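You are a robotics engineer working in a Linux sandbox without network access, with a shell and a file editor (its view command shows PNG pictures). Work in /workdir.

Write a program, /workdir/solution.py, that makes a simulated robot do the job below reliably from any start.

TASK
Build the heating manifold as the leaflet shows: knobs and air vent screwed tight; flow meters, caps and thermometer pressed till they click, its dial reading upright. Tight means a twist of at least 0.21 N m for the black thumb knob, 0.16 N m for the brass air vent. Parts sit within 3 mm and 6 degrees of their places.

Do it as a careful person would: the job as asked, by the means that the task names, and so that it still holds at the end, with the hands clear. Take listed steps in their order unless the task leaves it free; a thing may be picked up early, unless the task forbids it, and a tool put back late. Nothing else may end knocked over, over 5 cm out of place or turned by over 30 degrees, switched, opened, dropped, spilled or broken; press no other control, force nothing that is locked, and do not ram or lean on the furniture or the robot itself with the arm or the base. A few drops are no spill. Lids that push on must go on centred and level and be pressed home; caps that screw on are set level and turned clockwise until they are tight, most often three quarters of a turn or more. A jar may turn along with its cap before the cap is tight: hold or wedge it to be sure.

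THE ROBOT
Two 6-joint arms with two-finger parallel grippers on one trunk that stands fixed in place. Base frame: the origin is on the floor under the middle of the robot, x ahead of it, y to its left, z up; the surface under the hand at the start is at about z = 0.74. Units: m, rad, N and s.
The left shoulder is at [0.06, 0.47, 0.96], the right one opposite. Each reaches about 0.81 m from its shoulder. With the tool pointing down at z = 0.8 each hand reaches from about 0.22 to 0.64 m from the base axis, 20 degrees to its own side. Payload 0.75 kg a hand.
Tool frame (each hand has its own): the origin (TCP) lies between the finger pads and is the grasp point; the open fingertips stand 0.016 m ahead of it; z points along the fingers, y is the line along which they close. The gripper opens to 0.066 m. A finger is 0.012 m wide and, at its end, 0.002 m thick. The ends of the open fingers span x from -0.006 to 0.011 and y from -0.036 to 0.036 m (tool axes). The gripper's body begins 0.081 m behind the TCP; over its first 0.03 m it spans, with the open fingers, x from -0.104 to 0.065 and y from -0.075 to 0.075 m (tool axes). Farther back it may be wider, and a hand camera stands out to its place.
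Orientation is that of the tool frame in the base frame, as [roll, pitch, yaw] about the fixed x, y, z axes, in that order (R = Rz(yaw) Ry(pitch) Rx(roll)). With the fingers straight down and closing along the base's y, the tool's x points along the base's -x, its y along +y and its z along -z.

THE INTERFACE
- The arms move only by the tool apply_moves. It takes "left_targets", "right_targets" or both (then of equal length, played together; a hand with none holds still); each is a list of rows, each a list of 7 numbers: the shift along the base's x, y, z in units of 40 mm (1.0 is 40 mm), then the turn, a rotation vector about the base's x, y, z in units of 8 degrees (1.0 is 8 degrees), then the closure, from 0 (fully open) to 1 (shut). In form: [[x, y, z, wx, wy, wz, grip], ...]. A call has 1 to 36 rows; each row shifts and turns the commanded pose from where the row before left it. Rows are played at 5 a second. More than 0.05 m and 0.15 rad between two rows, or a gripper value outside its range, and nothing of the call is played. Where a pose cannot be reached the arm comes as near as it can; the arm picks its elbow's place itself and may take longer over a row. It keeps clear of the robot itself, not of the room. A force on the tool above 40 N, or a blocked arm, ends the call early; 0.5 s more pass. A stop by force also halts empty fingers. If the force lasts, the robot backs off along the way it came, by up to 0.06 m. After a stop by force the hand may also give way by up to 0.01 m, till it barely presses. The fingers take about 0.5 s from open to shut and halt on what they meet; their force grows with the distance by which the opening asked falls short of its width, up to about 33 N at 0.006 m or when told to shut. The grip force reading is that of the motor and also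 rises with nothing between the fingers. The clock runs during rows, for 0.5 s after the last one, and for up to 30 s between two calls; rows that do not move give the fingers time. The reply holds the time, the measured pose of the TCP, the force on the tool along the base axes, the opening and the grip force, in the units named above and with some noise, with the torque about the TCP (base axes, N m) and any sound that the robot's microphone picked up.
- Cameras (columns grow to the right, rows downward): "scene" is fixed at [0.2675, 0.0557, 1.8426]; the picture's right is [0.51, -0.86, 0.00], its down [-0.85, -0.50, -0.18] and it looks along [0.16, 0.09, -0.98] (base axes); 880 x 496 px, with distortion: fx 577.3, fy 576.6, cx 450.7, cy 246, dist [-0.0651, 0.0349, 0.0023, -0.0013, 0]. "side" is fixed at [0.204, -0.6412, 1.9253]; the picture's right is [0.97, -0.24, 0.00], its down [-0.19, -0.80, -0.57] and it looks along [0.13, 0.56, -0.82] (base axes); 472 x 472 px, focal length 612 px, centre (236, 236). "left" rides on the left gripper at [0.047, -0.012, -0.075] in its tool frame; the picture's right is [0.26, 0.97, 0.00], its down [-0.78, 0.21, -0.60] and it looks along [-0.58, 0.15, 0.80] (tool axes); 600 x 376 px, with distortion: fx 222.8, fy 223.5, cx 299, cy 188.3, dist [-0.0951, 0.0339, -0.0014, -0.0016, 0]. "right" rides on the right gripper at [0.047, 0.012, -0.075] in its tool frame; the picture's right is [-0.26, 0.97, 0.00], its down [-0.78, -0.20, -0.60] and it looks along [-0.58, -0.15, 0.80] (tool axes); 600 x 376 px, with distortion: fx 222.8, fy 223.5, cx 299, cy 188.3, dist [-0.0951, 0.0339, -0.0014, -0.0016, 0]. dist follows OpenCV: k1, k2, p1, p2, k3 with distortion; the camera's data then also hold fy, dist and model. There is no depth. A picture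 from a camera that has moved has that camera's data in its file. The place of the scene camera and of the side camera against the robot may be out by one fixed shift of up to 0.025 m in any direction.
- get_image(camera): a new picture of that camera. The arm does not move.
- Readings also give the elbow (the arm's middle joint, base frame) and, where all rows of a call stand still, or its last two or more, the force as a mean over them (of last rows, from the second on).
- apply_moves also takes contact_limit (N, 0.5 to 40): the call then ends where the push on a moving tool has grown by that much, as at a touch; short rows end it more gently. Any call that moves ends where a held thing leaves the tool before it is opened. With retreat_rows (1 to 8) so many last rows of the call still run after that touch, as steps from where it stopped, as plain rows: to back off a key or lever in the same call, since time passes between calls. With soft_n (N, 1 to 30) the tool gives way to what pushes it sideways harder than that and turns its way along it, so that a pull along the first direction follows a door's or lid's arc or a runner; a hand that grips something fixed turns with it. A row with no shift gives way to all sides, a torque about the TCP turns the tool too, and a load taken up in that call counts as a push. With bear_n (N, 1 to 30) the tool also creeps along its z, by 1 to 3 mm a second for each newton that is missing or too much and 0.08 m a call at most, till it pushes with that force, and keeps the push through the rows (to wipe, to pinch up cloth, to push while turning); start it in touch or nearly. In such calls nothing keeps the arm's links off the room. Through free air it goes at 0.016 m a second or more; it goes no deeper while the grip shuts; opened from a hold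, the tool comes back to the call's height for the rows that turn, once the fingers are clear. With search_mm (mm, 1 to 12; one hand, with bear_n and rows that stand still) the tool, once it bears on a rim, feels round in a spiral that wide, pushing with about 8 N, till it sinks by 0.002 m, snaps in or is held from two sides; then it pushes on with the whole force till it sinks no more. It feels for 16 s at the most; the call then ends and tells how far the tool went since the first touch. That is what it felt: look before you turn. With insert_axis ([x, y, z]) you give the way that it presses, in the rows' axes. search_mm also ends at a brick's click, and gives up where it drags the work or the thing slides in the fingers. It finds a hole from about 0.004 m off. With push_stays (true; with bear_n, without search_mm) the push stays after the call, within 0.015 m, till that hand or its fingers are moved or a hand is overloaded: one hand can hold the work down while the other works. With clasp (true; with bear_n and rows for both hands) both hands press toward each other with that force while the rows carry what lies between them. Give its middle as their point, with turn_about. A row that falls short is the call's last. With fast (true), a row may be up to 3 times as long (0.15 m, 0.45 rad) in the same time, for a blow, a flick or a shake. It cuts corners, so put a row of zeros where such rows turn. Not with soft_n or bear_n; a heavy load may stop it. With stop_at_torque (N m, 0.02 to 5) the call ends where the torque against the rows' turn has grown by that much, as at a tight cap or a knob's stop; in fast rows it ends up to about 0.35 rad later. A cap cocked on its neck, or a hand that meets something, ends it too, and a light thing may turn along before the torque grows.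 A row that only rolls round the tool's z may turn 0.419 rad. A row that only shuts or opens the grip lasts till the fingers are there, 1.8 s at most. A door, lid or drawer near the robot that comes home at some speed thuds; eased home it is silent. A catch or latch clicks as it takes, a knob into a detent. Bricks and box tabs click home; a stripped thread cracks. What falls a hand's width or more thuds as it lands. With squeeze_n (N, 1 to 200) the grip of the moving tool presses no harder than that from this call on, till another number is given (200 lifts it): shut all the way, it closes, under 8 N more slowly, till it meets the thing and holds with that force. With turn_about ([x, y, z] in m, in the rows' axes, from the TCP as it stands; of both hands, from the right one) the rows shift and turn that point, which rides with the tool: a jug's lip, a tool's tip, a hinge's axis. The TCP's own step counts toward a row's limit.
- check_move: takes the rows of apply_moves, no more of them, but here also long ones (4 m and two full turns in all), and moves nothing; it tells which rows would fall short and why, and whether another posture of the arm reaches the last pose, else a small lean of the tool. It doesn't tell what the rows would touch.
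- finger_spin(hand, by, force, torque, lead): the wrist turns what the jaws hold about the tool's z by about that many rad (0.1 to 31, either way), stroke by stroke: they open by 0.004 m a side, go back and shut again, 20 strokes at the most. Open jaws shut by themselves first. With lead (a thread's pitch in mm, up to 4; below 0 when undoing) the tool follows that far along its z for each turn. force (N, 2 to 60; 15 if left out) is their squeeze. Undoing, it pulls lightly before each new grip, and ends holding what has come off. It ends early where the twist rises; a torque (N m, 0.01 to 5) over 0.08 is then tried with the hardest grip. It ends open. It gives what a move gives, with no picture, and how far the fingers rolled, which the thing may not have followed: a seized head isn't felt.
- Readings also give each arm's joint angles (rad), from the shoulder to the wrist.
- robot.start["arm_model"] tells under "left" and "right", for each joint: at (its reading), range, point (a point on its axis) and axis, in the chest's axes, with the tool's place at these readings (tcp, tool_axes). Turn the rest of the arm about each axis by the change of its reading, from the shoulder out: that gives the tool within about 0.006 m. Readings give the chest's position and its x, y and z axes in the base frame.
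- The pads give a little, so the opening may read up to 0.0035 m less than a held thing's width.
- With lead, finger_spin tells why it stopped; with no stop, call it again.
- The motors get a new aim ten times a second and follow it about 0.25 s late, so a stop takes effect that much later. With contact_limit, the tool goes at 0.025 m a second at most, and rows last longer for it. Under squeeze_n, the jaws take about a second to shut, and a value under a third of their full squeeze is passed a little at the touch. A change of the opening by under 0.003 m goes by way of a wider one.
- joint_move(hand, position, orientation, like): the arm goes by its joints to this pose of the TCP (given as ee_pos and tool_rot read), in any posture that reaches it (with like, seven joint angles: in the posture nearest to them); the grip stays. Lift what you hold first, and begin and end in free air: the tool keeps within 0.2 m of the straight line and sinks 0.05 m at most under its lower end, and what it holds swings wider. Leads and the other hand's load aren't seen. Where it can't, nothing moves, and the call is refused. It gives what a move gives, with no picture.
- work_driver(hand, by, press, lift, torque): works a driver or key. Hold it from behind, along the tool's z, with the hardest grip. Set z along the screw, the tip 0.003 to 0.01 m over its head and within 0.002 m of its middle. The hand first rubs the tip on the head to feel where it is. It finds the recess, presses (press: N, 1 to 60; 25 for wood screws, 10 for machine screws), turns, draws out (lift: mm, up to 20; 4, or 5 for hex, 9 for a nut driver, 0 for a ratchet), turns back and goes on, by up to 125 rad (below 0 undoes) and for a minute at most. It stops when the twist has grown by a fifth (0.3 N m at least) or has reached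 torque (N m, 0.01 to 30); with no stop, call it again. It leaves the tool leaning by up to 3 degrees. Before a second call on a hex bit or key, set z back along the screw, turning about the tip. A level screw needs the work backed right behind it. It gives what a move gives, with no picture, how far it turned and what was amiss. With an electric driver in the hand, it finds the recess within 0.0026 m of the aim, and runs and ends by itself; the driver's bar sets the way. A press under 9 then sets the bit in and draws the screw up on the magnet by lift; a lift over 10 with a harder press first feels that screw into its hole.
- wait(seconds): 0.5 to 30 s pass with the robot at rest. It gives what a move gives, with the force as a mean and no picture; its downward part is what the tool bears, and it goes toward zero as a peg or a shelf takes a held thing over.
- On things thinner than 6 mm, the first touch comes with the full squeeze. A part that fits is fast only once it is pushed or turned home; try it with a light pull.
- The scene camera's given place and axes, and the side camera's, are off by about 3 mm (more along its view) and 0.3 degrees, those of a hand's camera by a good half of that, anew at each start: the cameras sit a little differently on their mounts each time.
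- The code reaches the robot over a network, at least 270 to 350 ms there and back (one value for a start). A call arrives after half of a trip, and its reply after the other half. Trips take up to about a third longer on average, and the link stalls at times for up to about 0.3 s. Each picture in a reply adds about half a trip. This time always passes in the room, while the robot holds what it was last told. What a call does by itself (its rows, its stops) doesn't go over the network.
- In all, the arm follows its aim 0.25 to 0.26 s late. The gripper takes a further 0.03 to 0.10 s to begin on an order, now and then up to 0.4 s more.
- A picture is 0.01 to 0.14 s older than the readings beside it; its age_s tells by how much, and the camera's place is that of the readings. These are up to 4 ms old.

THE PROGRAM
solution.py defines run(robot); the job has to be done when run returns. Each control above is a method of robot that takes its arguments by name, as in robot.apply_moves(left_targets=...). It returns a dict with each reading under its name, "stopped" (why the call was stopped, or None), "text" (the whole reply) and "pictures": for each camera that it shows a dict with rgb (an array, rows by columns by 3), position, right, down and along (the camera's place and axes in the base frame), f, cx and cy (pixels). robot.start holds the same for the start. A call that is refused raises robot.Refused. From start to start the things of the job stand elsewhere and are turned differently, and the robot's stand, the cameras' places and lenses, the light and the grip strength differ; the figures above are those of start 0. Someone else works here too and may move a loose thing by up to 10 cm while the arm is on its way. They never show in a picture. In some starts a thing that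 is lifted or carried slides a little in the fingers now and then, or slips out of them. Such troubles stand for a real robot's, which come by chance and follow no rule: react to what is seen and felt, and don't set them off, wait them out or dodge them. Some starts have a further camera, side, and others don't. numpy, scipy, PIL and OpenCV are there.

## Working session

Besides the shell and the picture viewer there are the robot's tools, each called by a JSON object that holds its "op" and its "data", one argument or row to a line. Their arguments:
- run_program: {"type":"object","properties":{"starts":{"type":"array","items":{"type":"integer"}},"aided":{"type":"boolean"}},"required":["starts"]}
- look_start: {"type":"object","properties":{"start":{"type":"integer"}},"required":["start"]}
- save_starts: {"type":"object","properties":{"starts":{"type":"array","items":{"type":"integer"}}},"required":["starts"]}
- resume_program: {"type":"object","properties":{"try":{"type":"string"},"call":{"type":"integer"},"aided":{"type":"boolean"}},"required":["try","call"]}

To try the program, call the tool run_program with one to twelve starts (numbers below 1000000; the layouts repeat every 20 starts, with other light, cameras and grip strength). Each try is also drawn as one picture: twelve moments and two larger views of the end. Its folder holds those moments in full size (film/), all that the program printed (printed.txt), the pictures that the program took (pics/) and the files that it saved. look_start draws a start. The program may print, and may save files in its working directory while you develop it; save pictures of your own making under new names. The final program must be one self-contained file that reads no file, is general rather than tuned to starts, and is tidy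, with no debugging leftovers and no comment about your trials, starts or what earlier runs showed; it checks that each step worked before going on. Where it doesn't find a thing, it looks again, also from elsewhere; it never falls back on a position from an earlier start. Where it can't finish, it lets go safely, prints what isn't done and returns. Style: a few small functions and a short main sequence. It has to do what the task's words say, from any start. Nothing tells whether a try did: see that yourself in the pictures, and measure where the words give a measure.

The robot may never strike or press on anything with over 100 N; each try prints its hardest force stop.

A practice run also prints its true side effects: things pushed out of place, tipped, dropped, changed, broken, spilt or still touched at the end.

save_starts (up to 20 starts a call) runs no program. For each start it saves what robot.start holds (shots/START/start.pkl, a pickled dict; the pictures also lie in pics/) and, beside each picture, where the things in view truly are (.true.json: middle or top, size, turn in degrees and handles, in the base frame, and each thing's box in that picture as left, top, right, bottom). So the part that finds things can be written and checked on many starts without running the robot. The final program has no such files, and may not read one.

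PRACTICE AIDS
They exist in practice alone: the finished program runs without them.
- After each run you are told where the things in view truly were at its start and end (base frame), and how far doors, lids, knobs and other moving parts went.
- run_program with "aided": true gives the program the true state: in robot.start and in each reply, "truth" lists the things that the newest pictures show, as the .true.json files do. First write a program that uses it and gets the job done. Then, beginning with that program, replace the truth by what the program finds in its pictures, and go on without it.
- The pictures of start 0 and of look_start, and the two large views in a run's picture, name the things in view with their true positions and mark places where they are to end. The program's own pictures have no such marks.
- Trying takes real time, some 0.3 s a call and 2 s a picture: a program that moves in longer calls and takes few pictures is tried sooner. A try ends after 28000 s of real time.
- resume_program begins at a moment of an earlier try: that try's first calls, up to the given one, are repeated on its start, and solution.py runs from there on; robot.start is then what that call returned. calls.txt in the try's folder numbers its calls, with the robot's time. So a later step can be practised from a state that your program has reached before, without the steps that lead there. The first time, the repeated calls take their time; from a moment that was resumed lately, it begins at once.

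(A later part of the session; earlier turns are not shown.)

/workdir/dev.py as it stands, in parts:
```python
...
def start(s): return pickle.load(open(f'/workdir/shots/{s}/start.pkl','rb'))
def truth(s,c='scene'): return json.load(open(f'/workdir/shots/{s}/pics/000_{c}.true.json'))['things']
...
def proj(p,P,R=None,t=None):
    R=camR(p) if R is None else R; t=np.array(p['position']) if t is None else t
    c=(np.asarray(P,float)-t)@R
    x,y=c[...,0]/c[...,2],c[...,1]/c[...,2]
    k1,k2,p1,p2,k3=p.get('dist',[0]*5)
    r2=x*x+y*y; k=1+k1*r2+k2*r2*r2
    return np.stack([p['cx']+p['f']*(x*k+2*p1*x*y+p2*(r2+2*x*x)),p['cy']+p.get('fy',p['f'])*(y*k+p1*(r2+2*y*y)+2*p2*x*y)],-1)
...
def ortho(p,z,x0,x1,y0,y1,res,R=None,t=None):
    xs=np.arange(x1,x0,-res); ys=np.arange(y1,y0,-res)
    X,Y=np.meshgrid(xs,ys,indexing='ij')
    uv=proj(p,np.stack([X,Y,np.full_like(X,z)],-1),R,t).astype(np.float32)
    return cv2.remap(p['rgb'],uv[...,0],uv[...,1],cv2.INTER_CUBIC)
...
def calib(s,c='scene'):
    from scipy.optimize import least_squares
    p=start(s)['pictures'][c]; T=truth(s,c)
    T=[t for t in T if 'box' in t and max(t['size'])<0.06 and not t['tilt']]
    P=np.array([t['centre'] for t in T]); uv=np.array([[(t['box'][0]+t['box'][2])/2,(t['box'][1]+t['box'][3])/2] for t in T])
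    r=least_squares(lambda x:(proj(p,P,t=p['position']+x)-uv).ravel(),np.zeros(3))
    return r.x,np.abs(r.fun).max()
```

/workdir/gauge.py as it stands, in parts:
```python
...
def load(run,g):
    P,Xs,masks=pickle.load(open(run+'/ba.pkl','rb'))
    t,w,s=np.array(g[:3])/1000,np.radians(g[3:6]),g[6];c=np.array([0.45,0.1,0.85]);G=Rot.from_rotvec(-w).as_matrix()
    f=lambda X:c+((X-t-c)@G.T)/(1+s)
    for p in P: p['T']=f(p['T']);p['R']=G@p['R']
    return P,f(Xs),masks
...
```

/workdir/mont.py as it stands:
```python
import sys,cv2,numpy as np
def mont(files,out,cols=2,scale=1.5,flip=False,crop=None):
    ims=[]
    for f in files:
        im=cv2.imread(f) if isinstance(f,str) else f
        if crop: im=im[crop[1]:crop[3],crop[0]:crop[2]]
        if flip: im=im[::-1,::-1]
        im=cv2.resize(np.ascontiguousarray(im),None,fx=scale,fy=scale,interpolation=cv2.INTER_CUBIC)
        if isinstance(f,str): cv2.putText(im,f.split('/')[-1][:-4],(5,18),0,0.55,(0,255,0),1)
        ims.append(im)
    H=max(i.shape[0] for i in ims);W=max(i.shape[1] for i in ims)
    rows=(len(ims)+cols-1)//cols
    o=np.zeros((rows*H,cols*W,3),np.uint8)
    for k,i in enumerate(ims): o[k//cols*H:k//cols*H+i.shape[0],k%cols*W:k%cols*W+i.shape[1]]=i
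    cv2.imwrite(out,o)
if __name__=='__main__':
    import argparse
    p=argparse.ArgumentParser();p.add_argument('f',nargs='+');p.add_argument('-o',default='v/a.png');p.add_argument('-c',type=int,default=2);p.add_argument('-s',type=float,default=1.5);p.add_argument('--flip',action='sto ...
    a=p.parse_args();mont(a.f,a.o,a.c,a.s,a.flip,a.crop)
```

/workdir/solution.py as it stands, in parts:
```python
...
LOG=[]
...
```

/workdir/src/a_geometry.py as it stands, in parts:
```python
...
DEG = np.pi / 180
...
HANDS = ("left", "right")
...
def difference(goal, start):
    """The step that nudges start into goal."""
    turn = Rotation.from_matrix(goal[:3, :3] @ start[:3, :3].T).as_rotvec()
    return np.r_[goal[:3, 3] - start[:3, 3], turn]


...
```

View /workdir/v/a.png

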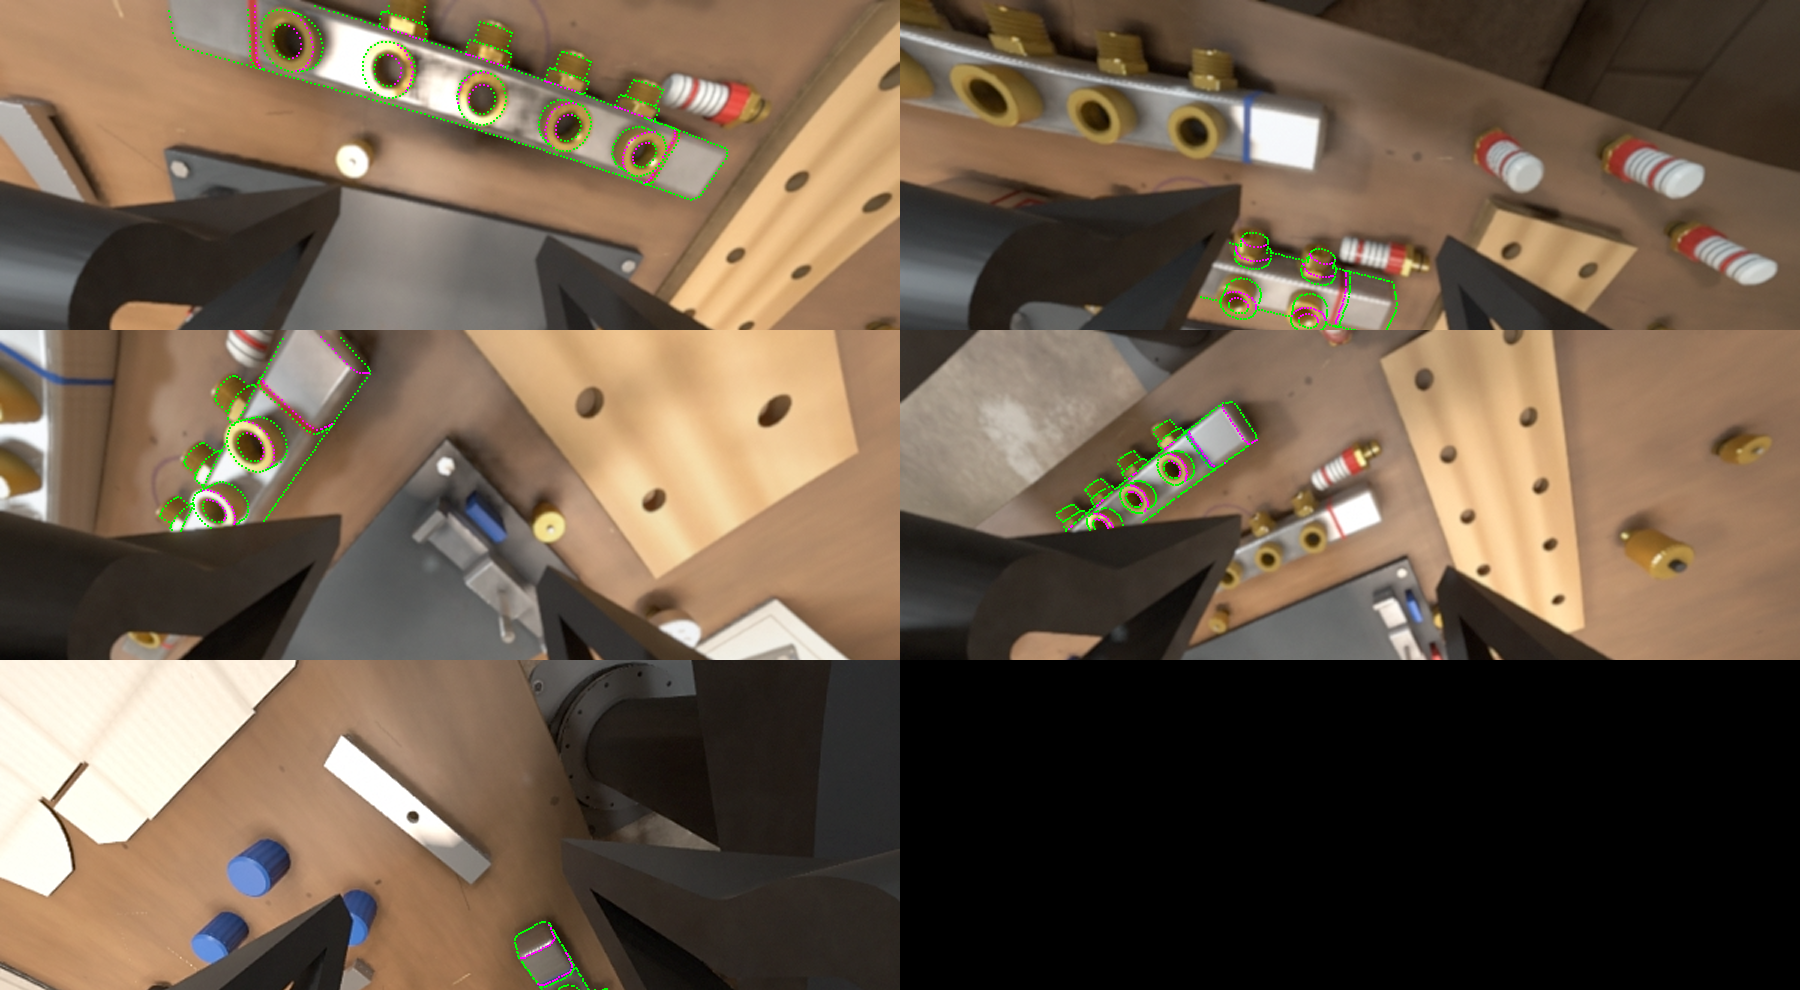

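```bash
cd /workdir && cat > /tmp/a.py <<'E'
from core import *
S=np.array([[.06,.47],[.06,-.47]])
rows=[]
for s in range(20):
    T={}
    for c in('scene','left','right','side'):
        try:
            for t in truth(s,c): T[(t['name'],tuple(t['centre']))]=t
        except FileNotFoundError: pass
    for t in T.values():
        r=np.linalg.norm(S-t['centre'][:2],axis=1);rows.append((r.min(),s,t['name'],t['centre'],r.round(3),t['tilt']))
    print(s,len(T),end='; ')
print()
for r in sorted(rows,key=lambda r:-r[0])[:45]: print(r[1:])
print('near');
for r in sorted(rows,key=lambda r:r[0])[:8]: print(r[1:])
print('tilted')
for r in rows:
    if r[-1]: print(r[1:])
E
python3 - < /tmp/a.py
```

```text
0 16; 1 16; 2 16; 3 16; 4 16; 5 16; 6 16; 7 16; 8 16; 9 16; 10 16; 11 16; 12 16; 13 16; 14 16; 15 16; 16 16; 17 16; 18 16; 19 16; 
(13, 'blue valve cap', [0.651, 0.029, 0.757], array([0.737, 0.773]), 0)
(19, 'blue valve cap', [0.668, 0.079, 0.757], array([0.723, 0.819]), 0)
(14, 'blue valve cap', [0.643, -0.048, 0.757], array([0.78, 0.72]), 0)
(2, 'blue valve cap', [0.611, 0.008, 0.757], array([0.719, 0.729]), 0)
(14, 'blue valve cap', [0.721, -0.187, 0.757], array([0.932, 0.719]), 0)
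(0, 'blue valve cap', [0.639, 0.044, 0.757], array([0.719, 0.774]), 0)
(9, 'black thumb knob', [0.605, -0.015, 0.749], array([0.73, 0.71]), 0)
(15, 'blue valve cap', [0.641, 0.062, 0.757], array([0.71 , 0.788]), 0)
(7, 'blue valve cap', [0.685, -0.136, 0.757], array([0.871, 0.709]), 0)
(18, 'brass valve insert', [0.675, 0.122, 0.754], array([0.707, 0.854]), 0)
(10, 'blue valve cap', [0.592, -0.008, 0.757], array([0.715, 0.705]), 0)
(8, 'blue valve cap', [0.605, 0.024, 0.757], array([0.704, 0.736]), 0)
(1, 'black thumb knob', [0.607, 0.031, 0.749], array([0.701, 0.742]), 0)
(6, 'blue valve cap', [0.598, 0.027, 0.757], array([0.697, 0.732]), 0)
(0, 'black thumb knob', [0.64, -0.092, 0.749], array([0.808, 0.692]), 0)
(17, 'black thumb knob', [0.589, -0.026, 0.749], array([0.725, 0.691]), 0)
(4, 'blue valve cap', [0.605, 0.049, 0.757], array([0.689, 0.753]), 0)
(18, 'black thumb knob', [0.658, -0.129, 0.749], array([0.846, 0.688]), 0)
(1, 'blue valve cap', [0.684, -0.187, 0.757], array([0.906, 0.685]), 0)
(8, 'brass valve insert', [0.708, 0.256, 0.754], array([0.682, 0.973]), 0)
(16, 'black thumb knob', [0.688, -0.204, 0.749], array([0.921, 0.682]), 0)
(5, 'black thumb knob', [0.671, -0.175, 0.749], array([0.888, 0.678]), 0)
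(15, 'flow meter', [0.721, 0.367, 0.769], array([0.669, 1.067]), 0)
(18, 'blue valve cap', [0.7, -0.277, 0.757], array([0.984, 0.668]), 0)
(7, 'brass valve insert', [0.594, 0.073, 0.754], array([0.665, 0.762]), 0)
(19, 'clamp bridge', [0.573, -0.048, 0.747], array([0.729, 0.664]), 0)
(17, 'blue valve cap', [0.589, 0.081, 0.757], array([0.657, 0.764]), 0)
(8, 'blue valve cap', [0.637, -0.161, 0.757], array([0.855, 0.655]), 0)
(11, 'brass valve insert', [0.607, 0.116, 0.754], array([0.652, 0.802]), 0)
(2, 'blue valve cap', [0.632, 0.159, 0.757], array([0.651, 0.85 ]), 0)
(6, 'blue valve cap', [0.595, -0.1, 0.757], array([0.782, 0.65 ]), 0)
(19, 'blue valve cap', [0.642, -0.182, 0.757], array([0.874, 0.649]), 0)
(7, 'black thumb knob', [0.66, -0.233, 0.749], array([0.924, 0.645]), 0)
(12, 'brass valve insert', [0.594, 0.111, 0.754], array([0.643, 0.789]), 0)
(4, 'brass valve insert', [0.585, 0.1, 0.754], array([0.642, 0.775]), 0)
(0, 'black thumb knob', [0.644, -0.203, 0.749], array([0.891, 0.642]), 0)
(3, 'blue valve cap', [0.626, -0.181, 0.757], array([0.863, 0.636]), 0)
(11, 'black thumb knob', [0.586, -0.118, 0.749], array([0.789, 0.633]), 0)
(13, 'blue valve cap', [0.614, -0.166, 0.757], array([0.843, 0.632]), 0)
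(5, 'blue valve cap', [0.602, 0.151, 0.757], array([0.629, 0.824]), 0)
(2, 'black thumb knob', [0.588, -0.142, 0.749], array([0.808, 0.622]), 0)
(1, 'clamp bridge', [0.568, -0.112, 0.747], array([0.773, 0.621]), 0)
(9, 'blue valve cap', [0.569, -0.121, 0.757], array([0.78 , 0.617]), 0)
(3, 'blue valve cap', [0.577, -0.142, 0.757], array([0.801, 0.612]), 0)
(9, 'clamp bridge', [0.621, -0.225, 0.747], array([0.893, 0.612]), 0)
near
(9, 'brass valve insert', [0.207, 0.379, 0.754], array([0.173, 0.862]), 0)
(10, 'flow meter', [0.228, 0.407, 0.769], array([0.179, 0.893]), 0)
(6, 'flow meter', [0.247, 0.421, 0.769], array([0.193, 0.91 ]), 0)
(5, 'flow meter', [0.224, 0.35, 0.769], array([0.203, 0.836]), 0)
(9, 'flow meter', [0.212, 0.33, 0.769], array([0.207, 0.814]), 0)
(17, 'flow meter', [0.23, 0.351, 0.769], array([0.208, 0.838]), 0)
(10, 'flow meter', [0.257, 0.4, 0.75], array([0.209, 0.892]), 95)
(16, 'flow meter', [0.27, 0.469, 0.769], array([0.21 , 0.962]), 0)
tilted
(3, 'flow meter', [0.38, 0.409, 0.75], array([0.326, 0.935]), 95)
(5, 'flow meter', [0.538, 0.404, 0.75], array([0.483, 0.996]), 95)
(10, 'flow meter', [0.257, 0.4, 0.75], array([0.209, 0.892]), 95)
(11, 'flow meter', [0.372, 0.087, 0.761], array([0.494, 0.638]), 53)
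(16, 'brass valve insert', [0.568, 0.301, 0.749], array([0.535, 0.923]), 74)
(16, 'flow meter', [0.597, 0.362, 0.75], array([0.548, 0.99 ]), 95)
```

```bash
cd /workdir && cat > /tmp/a.py <<'E'
from dev import *
from mont import mont
ims=[]
for s in range(12):
    p=start(s)['pictures']['scene'];sh,_=calib(s)
    im=ortho(p,0.76,0.15,0.80,-0.40,0.66,0.0017,t=np.array(p['position'])+sh)[...,::-1].copy();cv2.putText(im,str(s),(5,18),0,0.6,(0,255,0),2);ims.append(im)
mont(ims,'v/a.png',3,1)
E
python3 - < /tmp/a.py
```

```text
(no output)
```

View /workdir/v/a.png

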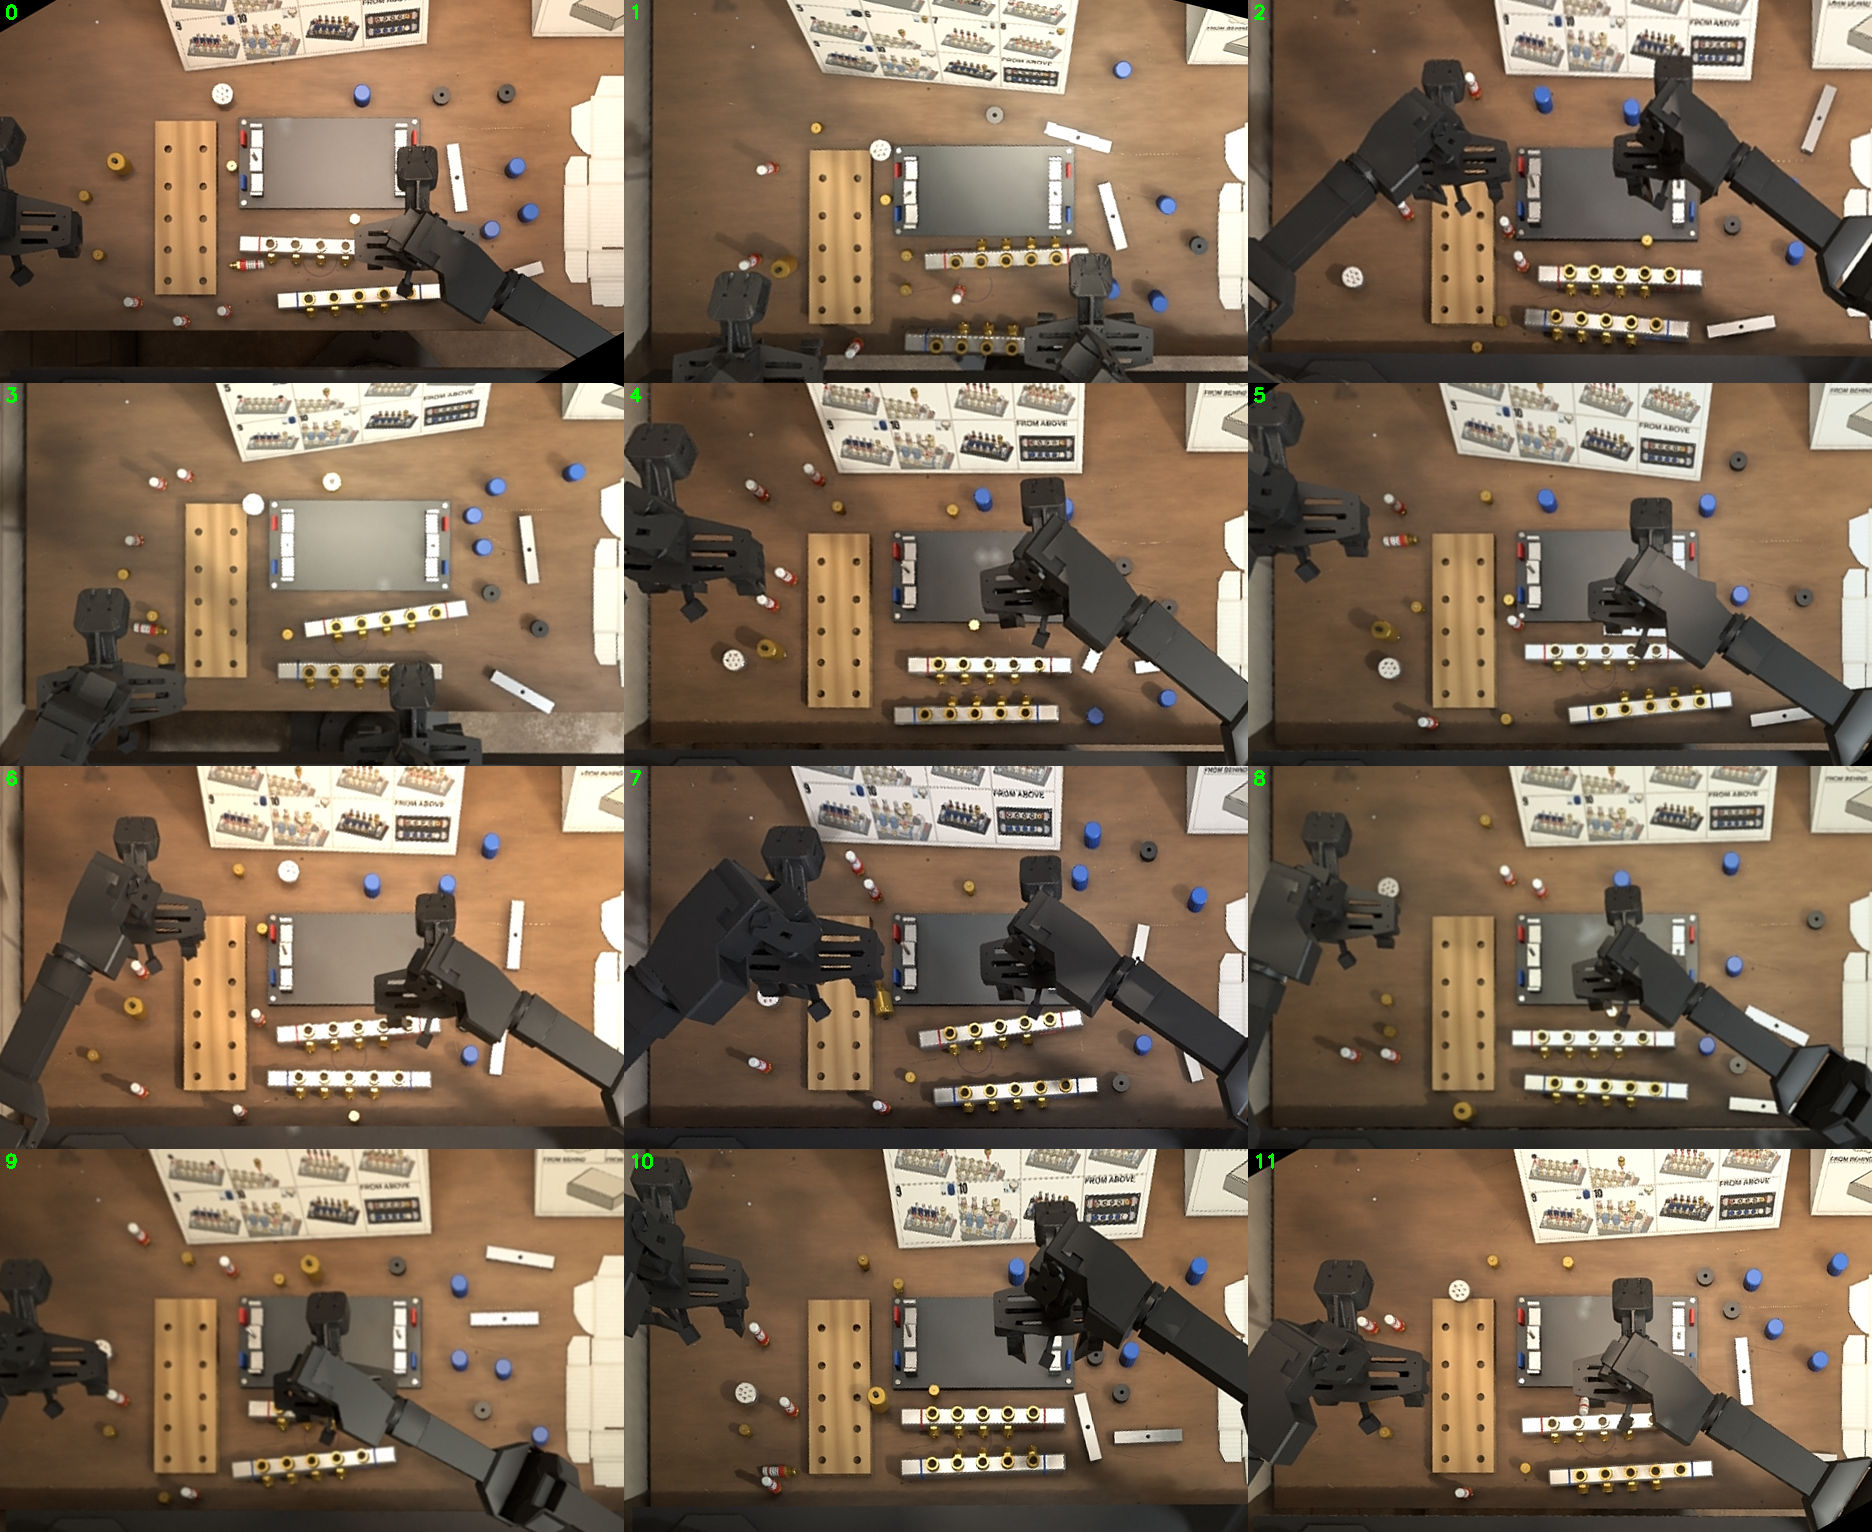

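```bash
cd /workdir && cat > kin.py <<'E'
import numpy as np
from scipy.spatial.transform import Rotation
U,F,H,BEND=0.3059,0.3001,0.2,0.196
def Rz(a): c,s=np.cos(a),np.sin(a);return np.array([[c,-s,0],[s,c,0],[0,0,1]])
def Ry(a): c,s=np.cos(a),np.sin(a);return np.array([[c,0,s],[0,1,0],[-s,0,c]])
def fk(h,q):
    s=-1 if h=='left' else 1;S=np.array([0.06,-s*0.47,0.96])
    A=Rz(s*q[0]);e=S+U*(A@Ry(q[1]+BEND))[:,2];B=A@Ry(q[1]+q[2]);w=e+F*B[:,2];C=B@Rz(s*q[3]);R=C@Ry(q[4])@Rz(s*q[5])
    T=np.eye(4);T[:3,:3]=R;T[:3,3]=w+H*R[:,2]
    ax=np.array([s*A[:,2],A[:,1],A[:,1],s*B[:,2],C[:,1],s*R[:,2]]);pt=np.array([S,S,e,w,w,w])
    return T,np.r_[np.cross(ax,T[:3,3]-pt).T,ax.T]
def ik(h,T):
    s=-1 if h=='left' else 1;S=np.array([0.06,-s*0.47,0.96]);w=T[:3,3]-H*T[:3,2]-S
    a=np.arctan2(w[1],w[0]);b=np.arccos((w@w-U*U-F*F)/(2*U*F));u=np.arctan2(np.hypot(*w[:2]),w[2])-np.arctan2(F*np.sin(b),U+F*np.cos(b))
    M=(Rz(a)@Ry(u+b)).T@T[:3,:3]
    return np.array([s*a,u-BEND,b+BEND,s*np.arctan2(M[1,2],M[0,2]),np.arccos(M[2,2]),s*np.arctan2(M[2,1],-M[2,0])])
def rd(r,h):
    M=np.eye(4);M[:3,:3]=Rotation.from_euler('xyz',r[h+'_tool_rot']).as_matrix();M[:3,3]=r[h+'_ee_pos'];return M
def rq(r,h): return np.delete(r[h+'_joint angles'],2)
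E
cat > /tmp/a.py <<'E'
from core import *
from kin import *
L=pickle.load(open('runs/005_start20/log.pkl','rb'))
D=[];E=[]
for k,a,r in L:
    if k=='move':
        h=a[0];T=rd(r,h);d=difference(fk(h,rq(r,h))[0],T);D.append(np.r_[d[:3]@T[:3,:3]*1000,d[3:]/DEG]);E.append(ik(h,T)-rq(r,h));last=r
print(np.mean(D,0).round(2),np.std(D,0).round(2),np.nanmedian(E,0).round(4),np.nanstd(E,0).round(4))
print(last['text']);print(last.keys())
print([ (start(s)['chest position'],min(t['foot_top_z'][0] for t in truth(s))) for s in range(20)])
for s in range(3):
  for h in HANDS:
    m=start(s)['arm_model'][h];p=np.array(m['point']);print(p[1],np.linalg.norm(p[3]-p[1]),np.linalg.norm(p[5]-p[3]),np.linalg.norm(p[5]-m['tcp']))
p=[r for k,a,r in L if k=='pic'][10];print({k:v for k,v in p['pictures']['right'].items() if k!='rgb'})
E
python3 - < /tmp/a.py
```

```text
[-0.04 -0.01  0.32  0.01  0.01 -0.  ] [0.32 0.3  0.27 0.06 0.06 0.08] [-0.0002 -0.001   0.0007  0.0001  0.0002  0.0007] [0.0009 0.0008 0.0012 0.0064 0.0013 0.0066]
clock: 383.1
left_ee_pos: [0.3826, 0.1381, 0.9712]
left_tool_rot: [3.138, 0.871, 1.567]
left_ft_force: [-1.0, -0.2, 1.1]
left_mean force: [-0.41, -0.06, 1.03]
left_moment: [0.12, -0.12, 0.03]
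left_gripper_width: 0.0
left_grip_force: 19.3
left_joint angles: [0.508, 0.161, 0.0, 1.92, 1.052, 0.876, -1.703]
left_elbow: [0.154, 0.418, 1.2482]
right_ee_pos: [0.3813, -0.0608, 0.9441]
right_tool_rot: [3.122, 0.005, -0.783]
right_ft_force: [4.5, 4.1, 0.3]
right_mean force: [4.09, 5.12, 0.07]
right_moment: [-0.03, 0.1, -0.02]
right_gripper_width: 0.0654
right_grip_force: 0.1
right_joint angles: [0.902, 0.628, 0.0, 1.021, 0.007, 1.51, -1.457]
right_elbow: [0.1984, -0.2923, 1.1677]
left joints allow a turn about the tool's z of: [1.222, -4.712]
chest position: [-0.0002, -0.0001, 0.96]
chest axes: [[1.0, 0.0, 0.0], [0.0, 1.0, 0.0], [0.0, 0.0, 1.0]]
dict_keys(['stopped', 'text', 'clock', 'left_ee_pos', 'left_tool_rot', 'left_ft_force', 'left_mean force', 'left_moment', 'left_gripper_width', 'left_grip_force', 'left_joint angles', 'left_elbow', 'right_ee_pos', 'right_tool_rot', 'right_ft_force', 'right_mean force', 'right_moment', 'right_gripper_width', 'right_grip_force', 'right_joint angles', 'right_elbow', "left joints allow a turn about the tool's z of", 'chest position', 'chest axes', 'pictures'])
[([0.0, 0.0, 0.9599], 0.74), ([-0.0001, -0.0, 0.9601], 0.74), ([0.0001, -0.0, 0.9599], 0.74), ([-0.0001, -0.0, 0.9598], 0.732), ([-0.0, 0.0001, 0.96], 0.74), ([-0.0001, -0.0001, 0.96], 0.736), ([-0.0002, -0.0001, 0.9599], 0.74), ([-0.0, -0.0001, 0.9601], 0.74), ([0.0, -0.0, 0.96], 0.74), ([0.0, 0.0001, 0.9598], 0.74), ([0.0, 0.0, 0.96], 0.732), ([-0.0001, -0.0001, 0.96], 0.734), ([-0.0, 0.0, 0.9599], 0.74), ([-0.0001, -0.0, 0.9597], 0.74), ([0.0, -0.0, 0.9599], 0.74), ([0.0, 0.0001, 0.96], 0.74), ([-0.0, 0.0, 0.9602], 0.735), ([-0.0001, 0.0, 0.9603], 0.74), ([0.0002, -0.0, 0.96], 0.74), ([0.0001, 0.0001, 0.9602], 0.74)]
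[0.06 0.47 0.  ] 0.3059002615232619 0.30002628218207816 0.19970926368098205
[ 0.06 -0.47  0.  ] 0.30588438992534417 0.30002089927203407 0.19973174509826924
[0.06 0.47 0.  ] 0.3058244431042097 0.30005761113492857 0.19981866779657997
[ 0.06 -0.47  0.  ] 0.3058387156656266 0.29996279769331397 0.19981811729670557
[0.06 0.47 0.  ] 0.30583990910278536 0.30001834943883016 0.19972375922758914
[ 0.06 -0.47  0.  ] 0.3058817418545932 0.2999224733160221 0.1997314947623434
{'position': array([ 0.489 , -0.2388,  0.8426]), 'right': array([-0.9649,  0.2229,  0.1389]), 'down': array([0.2153, 0.3681, 0.9045]), 'along': array([ 0.1505,  0.9027, -0.4031]), 'f': 222.8, 'cx': 299.0, 'cy': 188.3, 'fy': 223.5, 'dist': array([-0.0951,  0.0339, -0.0014, -0.0016,  0.    ]), 'model': 'radial', 'age_s': 0.111}
```

```bash
cd /workdir && cat > exp.py <<'E'
import pickle
def run(robot):
    rng=np.random.default_rng(1);LOG=[];r=robot.start
    for h,posts in(('left',[(0.56,0.02,0.92,35),(0.35,0.35,0.92,0)]),('right',[(0.5,-0.1,0.92,20)])):
        cmd=rd(r,h)
        def go(qs,hold=3):
            nonlocal cmd,r
            rows=[]
            for q in qs:
                T=fk(h,q)[0];rows.append([*((T[:3,3]-cmd[:3,3])/0.04),*(np.degrees(Rotation.from_matrix(T[:3,:3]@cmd[:3,:3].T).as_rotvec())/8),0]);cmd=T
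            r=robot.apply_moves(**{h+'_targets':[list(map(float,x)) for x in rows]+[[0]*7]*hold})
            LOG.append((h,qs[-1],r))
        q00=ik(h,cmd)
        for x,y,z,t in posts:
            s=-1 if h=='left' else 1
            T=np.eye(4);T[:3,:3]=Rz(np.arctan2(y+s*0.47,x-0.06))@Ry(np.pi-np.radians(t));T[:3,3]=x,y,z
            q0=ik(h,T);go(np.linspace(ik(h,cmd),q0,20)[1:])
            for k in range(5): go([q0+0.008*(k+1)])
            for k in range(10): go([q0+0.04-0.008*(k+1)])
            for k in range(14):
                qa=ik(h,cmd);qb=q0+rng.normal(0,0.025,6);go(np.linspace(qa,qb,3)[1:],hold=[0,1,3,8][k%4])
            r=robot.wait(seconds=3);LOG.append((h,qb,r))
        go(np.linspace(ik(h,cmd),q00*[0,1,1,1,1,0],20)[1:])
    pickle.dump(LOG,open('log.pkl','wb'))
E
cat kin.py exp.py > solution.py
```

```text
(no output)
```

{"op": "run_program", "data": {
  "starts": [0,1]
}}

```text
start 0: the program ran to its end; ended at 191 s after 95 calls; force stops 0; side effects: none; picture: runs/006_start0/film.png
truly, at the start (base frame, m): red-banded supply bar middle [0.374, 0.113, 0.762], turned -92.0 degrees; blue-banded return bar middle [0.29, 0.049, 0.762], turned -86.0 degrees; clamp bridge middle [0.331, -0.21, 0.747], turned 17.0 degrees; clamp bridge middle [0.5, -0.119, 0.747], turned 98.0 degrees; brass valve insert middle [0.367, 0.492, 0.754], turned -83.0 degrees; brass valve insert middle [0.518, 0.265, 0.754], turned -8.0 degrees; brass valve insert middle [0.428, 0.056, 0.754], turned -10.0 degrees; brass valve insert middle [0.468, 0.516, 0.754], turned -95.0 degrees; black thumb knob middle [0.644, -0.203, 0.749], turned 107.0 degrees; black thumb knob middle [0.64, -0.092, 0.749], turned -36.0 degrees; flow meter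 middle [0.255, 0.349, 0.769], turned 24.0 degrees; blue valve cap middle [0.515, -0.217, 0.757], turned -168.0 degrees; flow meter middle [0.271, 0.276, 0.769], turned 14.0 degrees; blue valve cap middle [0.639, 0.044, 0.757], turned -170.0 degrees; flow meter middle [0.286, 0.43, 0.769], turned -91.0 degrees; blue valve cap middle [0.41, -0.175, 0.757], turned -148.0 degrees
truly, at the end (base frame, m): red-banded supply bar middle [0.374, 0.113, 0.762], turned -92.0 degrees; blue-banded return bar middle [0.29, 0.049, 0.762], turned -86.0 degrees; clamp bridge middle [0.331, -0.21, 0.747], turned 17.0 degrees; clamp bridge middle [0.5, -0.119, 0.747], turned 98.0 degrees; brass valve insert middle [0.367, 0.492, 0.754], turned -83.0 degrees; brass valve insert middle [0.518, 0.265, 0.754], turned -8.0 degrees; brass valve insert middle [0.428, 0.056, 0.754], turned -10.0 degrees; brass valve insert middle [0.468, 0.516, 0.754], turned -95.0 degrees; black thumb knob middle [0.644, -0.203, 0.749], turned 107.0 degrees; black thumb knob middle [0.64, -0.092, 0.749], turned -36.0 degrees; flow meter middle [0.255, 0.349, 0.769], turned 24.0 degrees; blue valve cap middle [0.515, -0.217, 0.757], turned -168.0 degrees; flow meter middle [0.271, 0.276, 0.769], turned 14.0 degrees; blue valve cap middle [0.639, 0.044, 0.757], turned -170.0 degrees; flow meter middle [0.286, 0.43, 0.769], turned -91.0 degrees; blue valve cap middle [0.41, -0.175, 0.757], turned -148.0 degrees

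start 1: the program ran to its end; ended at 182 s after 95 calls; force stops 0; side effects: none; picture: runs/006_start1/film.png
truly, at the start (base frame, m): red-banded supply bar middle [0.372, 0.01, 0.762], turned 92.0 degrees; blue-banded return bar middle [0.227, 0.042, 0.762], turned 88.0 degrees; clamp bridge middle [0.434, -0.172, 0.747], turned 106.0 degrees; clamp bridge middle [0.568, -0.112, 0.747], turned -17.0 degrees; brass valve insert middle [0.462, 0.216, 0.754], turned 87.0 degrees; brass valve insert middle [0.584, 0.334, 0.754], turned -177.0 degrees; brass valve insert middle [0.367, 0.18, 0.754], turned -12.0 degrees; brass valve insert middle [0.309, 0.182, 0.754], turned -111.0 degrees; black thumb knob middle [0.384, -0.319, 0.749], turned 87.0 degrees; black thumb knob middle [0.607, 0.031, 0.749], turned -157.0 degrees; flow meter middle [0.214, 0.266, 0.769], turned 23.0 degrees; blue valve cap middle [0.312, -0.167, 0.757], turned -35.0 degrees; flow meter middle [0.304, 0.091, 0.769], turned 135.0 degrees; blue valve cap middle [0.684, -0.187, 0.757], turned -162.0 degrees; flow meter middle [0.515, 0.413, 0.769], turned -92.0 degrees; blue valve cap middle [0.454, -0.262, 0.757], turned -171.0 degrees
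truly, at the end (base frame, m): red-banded supply bar middle [0.372, 0.01, 0.762], turned 92.0 degrees; blue-banded return bar middle [0.227, 0.042, 0.762], turned 88.0 degrees; clamp bridge middle [0.434, -0.172, 0.747], turned 106.0 degrees; clamp bridge middle [0.568, -0.112, 0.747], turned -17.0 degrees; brass valve insert middle [0.462, 0.216, 0.754], turned 87.0 degrees; brass valve insert middle [0.584, 0.334, 0.754], turned -177.0 degrees; brass valve insert middle [0.367, 0.18, 0.754], turned -12.0 degrees; brass valve insert middle [0.309, 0.182, 0.754], turned -111.0 degrees; black thumb knob middle [0.384, -0.319, 0.749], turned 87.0 degrees; black thumb knob middle [0.607, 0.031, 0.749], turned -157.0 degrees; flow meter middle [0.214, 0.266, 0.769], turned 23.0 degrees; blue valve cap middle [0.312, -0.167, 0.757], turned -35.0 degrees; flow meter middle [0.304, 0.091, 0.769], turned 135.0 degrees; blue valve cap middle [0.684, -0.187, 0.757], turned -162.0 degrees; flow meter middle [0.515, 0.413, 0.769], turned -92.0 degrees; blue valve cap middle [0.454, -0.262, 0.757], turned -171.0 degrees
```

```bash
cd /workdir && cat > /tmp/a.py <<'E'
from kin import *
import pickle
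np.set_printoptions(linewidth=200,suppress=True,precision=2)
for run in('006_start0','006_start1'):
  L=pickle.load(open(f'runs/{run}/log.pkl','rb'));A=[];prev=None
  for i,(h,qc,r) in enumerate(L):
    q=ik(h,rd(r,h));J=fk(h,q)[1];w=np.r_[r.get(h+'_mean force',r[h+'_ft_force']),r[h+'_moment']];tau=J.T@w
    if i<32 and run[-1]=='0':print(i,h[0],'dq',((q-prev)*1000).round(0) if prev is not None else '','e',((qc-q)*1000).round(1),'tau',tau,r['clock'])
    prev=q;A.append(np.r_[qc-q,tau])
  A=np.array(A)
  for sl in(slice(1,31),slice(32,62),slice(64,94)):
    out=[]
    for j in range(6):
        k,b=np.polyfit(A[sl,6+j],A[sl,j],1);out.append('c=%.1f b=%.1f res=%.1f rng=(%.1f,%.1f)'%(k*1000,b*1000,1000*np.std(A[sl,j]-k*A[sl,6+j]-b),A[sl,j].min()*1000,A[sl,j].max()*1000))
    print(run,*out,sep='\n   ')
E
python3 - < /tmp/a.py
```

```text
0 l dq  e [  0.4   2.  -22.   -2.6   6.1   6.8] tau [ 0.36  0.77  3.04  0.03  2.51 -0.03] 5.2
1 l dq [ 5.  7.  2.  5.  0. 12.] e [  3.8   2.6 -16.3   0.9  13.9   3.3] tau [-0.03 -1.46 -0.47 -0.05  0.02 -0.03] 6.9
2 l dq [ 8.  5. 20. 12.  5.  5.] e [  3.4   5.4 -28.3  -3.4  17.4   6.3] tau [ 0.09 -1.13  0.15 -0.04  0.42 -0.07] 8.6
3 l dq [ 9.  9.  1.  4. 12. 11.] e [  2.5   4.  -21.7   0.9  13.7   3.4] tau [-0.07 -0.7   0.67 -0.09  0.71 -0.04] 10.3
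4 l dq [ 5.  9.  2. 10.  5.  6.] e [  5.6   3.2 -16.   -1.3  16.6   5.6] tau [-0.06 -1.55 -0.67 -0.11 -0.06 -0.08] 12.0
5 l dq [10. 12.  2.  5. 15. 11.] e [  3.8  -0.8 -10.1   1.2   9.5   2.9] tau [-0.02 -0.85  0.33 -0.1   0.53 -0.05] 13.8
6 l dq [-2. -0.  1. -3. -3. -4.] e [ -2.   -8.6 -19.   -3.9   4.8  -1.3] tau [0.2  0.41 0.92 0.11 0.77 0.04] 15.4
7 l dq [-11.  -1.  -2.  -7. -12.  -9.] e [  0.7 -15.5 -25.   -4.7   8.9  -0.4] tau [0.08 1.75 1.36 0.09 0.6  0.07] 17.1
8 l dq [ -5.   0.  -2. -12. -13.  -7.] e [ -2.6 -23.8 -30.6  -1.1  14.1  -1.9] tau [ 0.1   1.59 -0.63  0.07 -1.03  0.03] 18.8
9 l dq [ -9.  -5.  -4.  -4.  -7. -11.] e [ -1.7 -26.4 -34.5  -4.7  13.2   1.2] tau [ 0.06  2.62  0.65  0.1  -0.3   0.07] 20.5
10 l dq [-11.  -9.  -4.  -6. -13. -12.] e [  1.8 -25.2 -38.9  -6.7  18.2   5.1] tau [ 0.09  2.39  0.33 -0.03 -0.47 -0.02] 22.2
11 l dq [ -7.  -7. -23.  -6.  -8. -11.] e [  0.5 -26.7 -24.3  -8.5  18.2   8.2] tau [ 0.03  0.9  -2.2   0.04 -2.13  0.04] 23.9
12 l dq [ -9.  -5.  -9.  -5.  -0. -11.] e [  1.2 -29.6 -23.1 -11.6  10.3  11.2] tau [ 0.09  3.05  1.07  0.13 -0.28  0.07] 25.6
13 l dq [ -6.  -4.  -9. -12.  -4.  -2.] e [ -0.6 -33.5 -22.4  -7.5   6.    5.1] tau [ 0.21  2.64  0.73  0.11 -0.22  0.05] 27.2
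14 l dq [ -7. -17.  -2. -11. -18.  -4.] e [ -1.5 -24.5 -27.9  -4.1  15.5   1.1] tau [ 0.11  0.89 -2.08  0.1  -2.03  0.08] 28.9
15 l dq [-11.  -3. -14.  -0.  -0. -16.] e [  1.7 -30.  -21.5 -11.9   7.7   9.5] tau [ 0.24  3.17  1.34  0.05 -0.08 -0.  ] 30.6
16 l dq [53. 24. 49. -7. 49. 61.] e [ -2.3   6.5 -22.7   2.7  21.8  -0.7] tau [-0.69 -1.3  -0.85 -0.16 -0.31 -0.  ] 32.0
17 l dq [-23.   2.   2.  45. -13.  -3.] e [ -0.9  -1.2 -24.3  -2.8  13.2   4.9] tau [ 0.29  0.5   1.65 -0.    1.23 -0.03] 33.5
18 l dq [ -2.   0. -10.   6.  -3. -17.] e [ -4.1 -20.2 -35.   -1.4  16.2   1.4] tau [0.1  2.28 1.27 0.05 0.37 0.01] 35.3
19 l dq [ -2.  -1.  -8. -21.  35.  30.] e [ -3.4 -21.5 -15.1  -2.7  13.    3.7] tau [ 0.08  0.7  -1.17  0.11 -1.4   0.05] 38.2
20 l dq [-54. -32.   1.  -0. -27. -16.] e [  2.7 -30.2 -20.9  -6.2  13.    0.2] tau [-0.08  0.7  -1.81 -0.02 -1.75  0.01] 39.5
21 l dq [128.  -0.  -0.  53.   6.  10.] e [ -4.6 -10.4 -25.9   2.7  17.3   0.9] tau [ 0.03  1.08  0.86 -0.08  0.28 -0.08] 40.9
22 l dq [-73.  -1.   1. -41. -31. -38.] e [  2.8 -22.9 -13.2  -4.6   1.6   5.1] tau [-0.33  0.7  -0.82 -0.01 -0.93  0.04] 43.0
23 l dq [10.  1. -1. -2. 16.  6.] e [  3.4  -5.9 -19.1  -2.8  16.9   3.9] tau [-0.03 -0.64 -1.28 -0.   -1.02 -0.01] 45.9
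24 l dq [ 17.  40.   1. -17.  26.   3.] e [ 3.4 -0.4 -9.7 -8.2  8.1  0.8] tau [-0.73 -0.91  0.25 -0.09  0.49  0.06] 47.2
25 l dq [  8. -14.  15.  11. -47.   6.] e [  2.9 -35.2  -9.4   1.    5.6  -0.9] tau [-0.18 -0.35 -3.75 -0.04 -3.   -0.02] 48.7
26 l dq [-18.   1. -41. -19.  34. -10.] e [  0.1  -2.9 -16.1  -7.4   8.1   5.4] tau [0.05 1.07 3.17 0.1  2.33 0.06] 50.5
27 l dq [  1.   9. -16.  25.  24.   3.] e [  3.2  -0.  -17.3   1.4   9.8   6.6] tau [ 0.07  0.79  2.85 -0.08  2.22 -0.07] 53.4
28 l dq [-24.  -2.  45.  22. -43. -31.] e [  1.    1.6 -14.5  -4.5  13.1   7.9] tau [-0.43 -2.02 -1.52 -0.13 -0.51  0.01] 54.7
29 l dq [ 16.   2.  10. -21. -27.  17.] e [  2.8 -30.  -11.5  -1.1   8.2  -1.7] tau [-0.1   0.02 -3.39  0.05 -2.79  0.07] 56.1
30 l dq [-0. -4.  4.  2. -3. -3.] e [  3.2 -26.4 -15.8  -3.1  10.9   1.8] tau [-0.19  0.24 -2.96  0.01 -2.52  0.01] 60.0
31 l dq [-331. -863. 1195.   -6.  281.   30.] e [-4.  -6.6 -6.5 -1.8 13.1  2.1] tau [ 0.02  0.08 -2.28  0.07 -1.73  0.03] 65.2
006_start0
   c=-2.7 b=0.8 res=2.6 rng=(-4.6,5.6)
   c=-6.8 b=-10.5 res=9.9 rng=(-35.2,6.5)
   c=-1.3 b=-21.3 res=7.2 rng=(-38.9,-9.4)
   c=-24.4 b=-3.4 res=3.3 rng=(-11.9,2.7)
   c=-0.2 b=12.1 res=4.6 rng=(1.6,21.8)
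   c=-11.3 b=3.4 res=3.4 rng=(-1.9,11.2)
006_start0
   c=-26.8 b=1.3 res=3.9 rng=(-5.8,10.7)
   c=-7.1 b=2.4 res=4.3 rng=(-11.3,14.3)
   c=-5.5 b=-8.4 res=3.0 rng=(-19.2,2.5)
   c=-10.2 b=-2.1 res=3.1 rng=(-7.6,5.1)
   c=-0.2 b=3.5 res=4.0 rng=(-5.0,11.5)
   c=-46.3 b=1.7 res=3.7 rng=(-8.6,10.0)
006_start0
   c=-2.1 b=7.1 res=1.9 rng=(3.1,11.5)
   c=-8.2 b=-7.1 res=8.2 rng=(-33.8,5.5)
   c=-2.6 b=10.8 res=5.2 rng=(-2.5,24.6)
   c=-27.2 b=-26.1 res=3.3 rng=(-36.0,-18.5)
   c=-0.5 b=-23.2 res=5.1 rng=(-32.2,-11.9)
   c=-32.5 b=19.6 res=4.1 rng=(9.0,26.8)
006_start1
   c=-0.1 b=3.3 res=1.9 rng=(-0.4,6.8)
   c=-6.1 b=-9.3 res=11.7 rng=(-33.9,9.8)
   c=-0.9 b=-16.8 res=4.6 rng=(-24.1,-6.6)
   c=-30.2 b=-16.9 res=4.2 rng=(-25.0,-6.7)
   c=0.1 b=6.6 res=5.0 rng=(-3.5,15.8)
   c=0.5 b=14.7 res=3.7 rng=(6.2,20.8)
006_start1
   c=-11.1 b=5.3 res=2.7 rng=(0.1,11.3)
   c=-8.3 b=6.1 res=3.4 rng=(-9.7,15.5)
   c=-4.1 b=-5.5 res=2.5 rng=(-16.0,3.1)
   c=-19.2 b=-11.0 res=3.4 rng=(-18.9,-4.1)
   c=-4.2 b=-4.6 res=3.8 rng=(-11.9,5.5)
   c=-29.4 b=10.9 res=4.2 rng=(3.8,20.0)
006_start1
   c=-4.3 b=7.3 res=2.0 rng=(3.2,11.0)
   c=-7.2 b=-8.2 res=8.1 rng=(-30.4,4.2)
   c=-2.2 b=1.5 res=3.9 rng=(-7.5,10.9)
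   c=-11.9 b=-25.9 res=3.6 rng=(-34.2,-18.4)
   c=-1.1 b=-7.0 res=4.4 rng=(-14.6,0.5)
   c=-41.4 b=20.4 res=4.0 rng=(12.2,29.9)
```

```bash
cd /workdir && cat > exp.py <<'E'
import pickle
def run(robot):
    rng=np.random.default_rng(1);LOG=[];r=robot.start
    for h,posts in(('left',[(0.52,0.08,0.92,25)]),):
        cmd=rd(r,h)
        def go(qs,hold=3):
            nonlocal cmd,r
            rows=[]
            for q in qs:
                T=fk(h,q)[0];rows.append([*((T[:3,3]-cmd[:3,3])/0.04),*(np.degrees(Rotation.from_matrix(T[:3,:3]@cmd[:3,:3].T).as_rotvec())/8),0]);cmd=T
            r=robot.apply_moves(**{h+'_targets':[list(map(float,x)) for x in rows]+[[0]*7]*hold})
            LOG.append((h,qs[-1],r))
        for x,y,z,t in posts:
            s=-1 if h=='left' else 1
            T=np.eye(4);T[:3,:3]=Rz(np.arctan2(y+s*0.47,x-0.06))@Ry(np.pi-np.radians(t));T[:3,3]=x,y,z
            q0=ik(h,T);go(np.linspace(ik(h,cmd),q0,20)[1:])
            for k in range(6): go([q0])
            for rep in range(2):
                for k in range(30): go([q0+0.002*(k+1)],1)
                for k in range(30): go([q0+0.06-0.002*(k+1)],1)
            for k in range(12):
                go(np.r_[np.linspace(q0,q0-0.06,4)[1:],np.linspace(q0-0.06,q0,[3,6,12][k//4])[1:]],2)
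    pickle.dump(LOG,open('log.pkl','wb'))
E
cat kin.py exp.py > solution.py
```

```text
(no output)
```

{"op": "run_program", "data": {
  "starts": [0]
}}

```text
start 0: the program ran to its end; ended at 207 s after 139 calls; force stops 0; side effects: none; picture: runs/007_start0/film.png
truly, at the start (base frame, m): red-banded supply bar middle [0.374, 0.113, 0.762], turned -92.0 degrees; blue-banded return bar middle [0.29, 0.049, 0.762], turned -86.0 degrees; clamp bridge middle [0.331, -0.21, 0.747], turned 17.0 degrees; clamp bridge middle [0.5, -0.119, 0.747], turned 98.0 degrees; brass valve insert middle [0.367, 0.492, 0.754], turned -83.0 degrees; brass valve insert middle [0.518, 0.265, 0.754], turned -8.0 degrees; brass valve insert middle [0.428, 0.056, 0.754], turned -10.0 degrees; brass valve insert middle [0.468, 0.516, 0.754], turned -95.0 degrees; black thumb knob middle [0.644, -0.203, 0.749], turned 107.0 degrees; black thumb knob middle [0.64, -0.092, 0.749], turned -36.0 degrees; flow meter middle [0.255, 0.349, 0.769], turned 24.0 degrees; blue valve cap middle [0.515, -0.217, 0.757], turned -168.0 degrees; flow meter middle [0.271, 0.276, 0.769], turned 14.0 degrees; blue valve cap middle [0.639, 0.044, 0.757], turned -170.0 degrees; flow meter middle [0.286, 0.43, 0.769], turned -91.0 degrees; blue valve cap middle [0.41, -0.175, 0.757], turned -148.0 degrees
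truly, at the end (base frame, m): red-banded supply bar middle [0.374, 0.113, 0.762], turned -92.0 degrees; blue-banded return bar middle [0.29, 0.049, 0.762], turned -86.0 degrees; clamp bridge middle [0.331, -0.21, 0.747], turned 17.0 degrees; clamp bridge middle [0.5, -0.119, 0.747], turned 98.0 degrees; brass valve insert middle [0.367, 0.492, 0.754], turned -83.0 degrees; brass valve insert middle [0.518, 0.265, 0.754], turned -8.0 degrees; brass valve insert middle [0.428, 0.056, 0.754], turned -10.0 degrees; brass valve insert middle [0.468, 0.516, 0.754], turned -95.0 degrees; black thumb knob middle [0.644, -0.203, 0.749], turned 107.0 degrees; black thumb knob middle [0.64, -0.092, 0.749], turned -36.0 degrees; flow meter middle [0.255, 0.349, 0.769], turned 24.0 degrees; blue valve cap middle [0.515, -0.217, 0.757], turned -168.0 degrees; flow meter middle [0.271, 0.276, 0.769], turned 14.0 degrees; blue valve cap middle [0.639, 0.044, 0.757], turned -170.0 degrees; flow meter middle [0.286, 0.43, 0.769], turned -91.0 degrees; blue valve cap middle [0.41, -0.175, 0.757], turned -148.0 degrees
```

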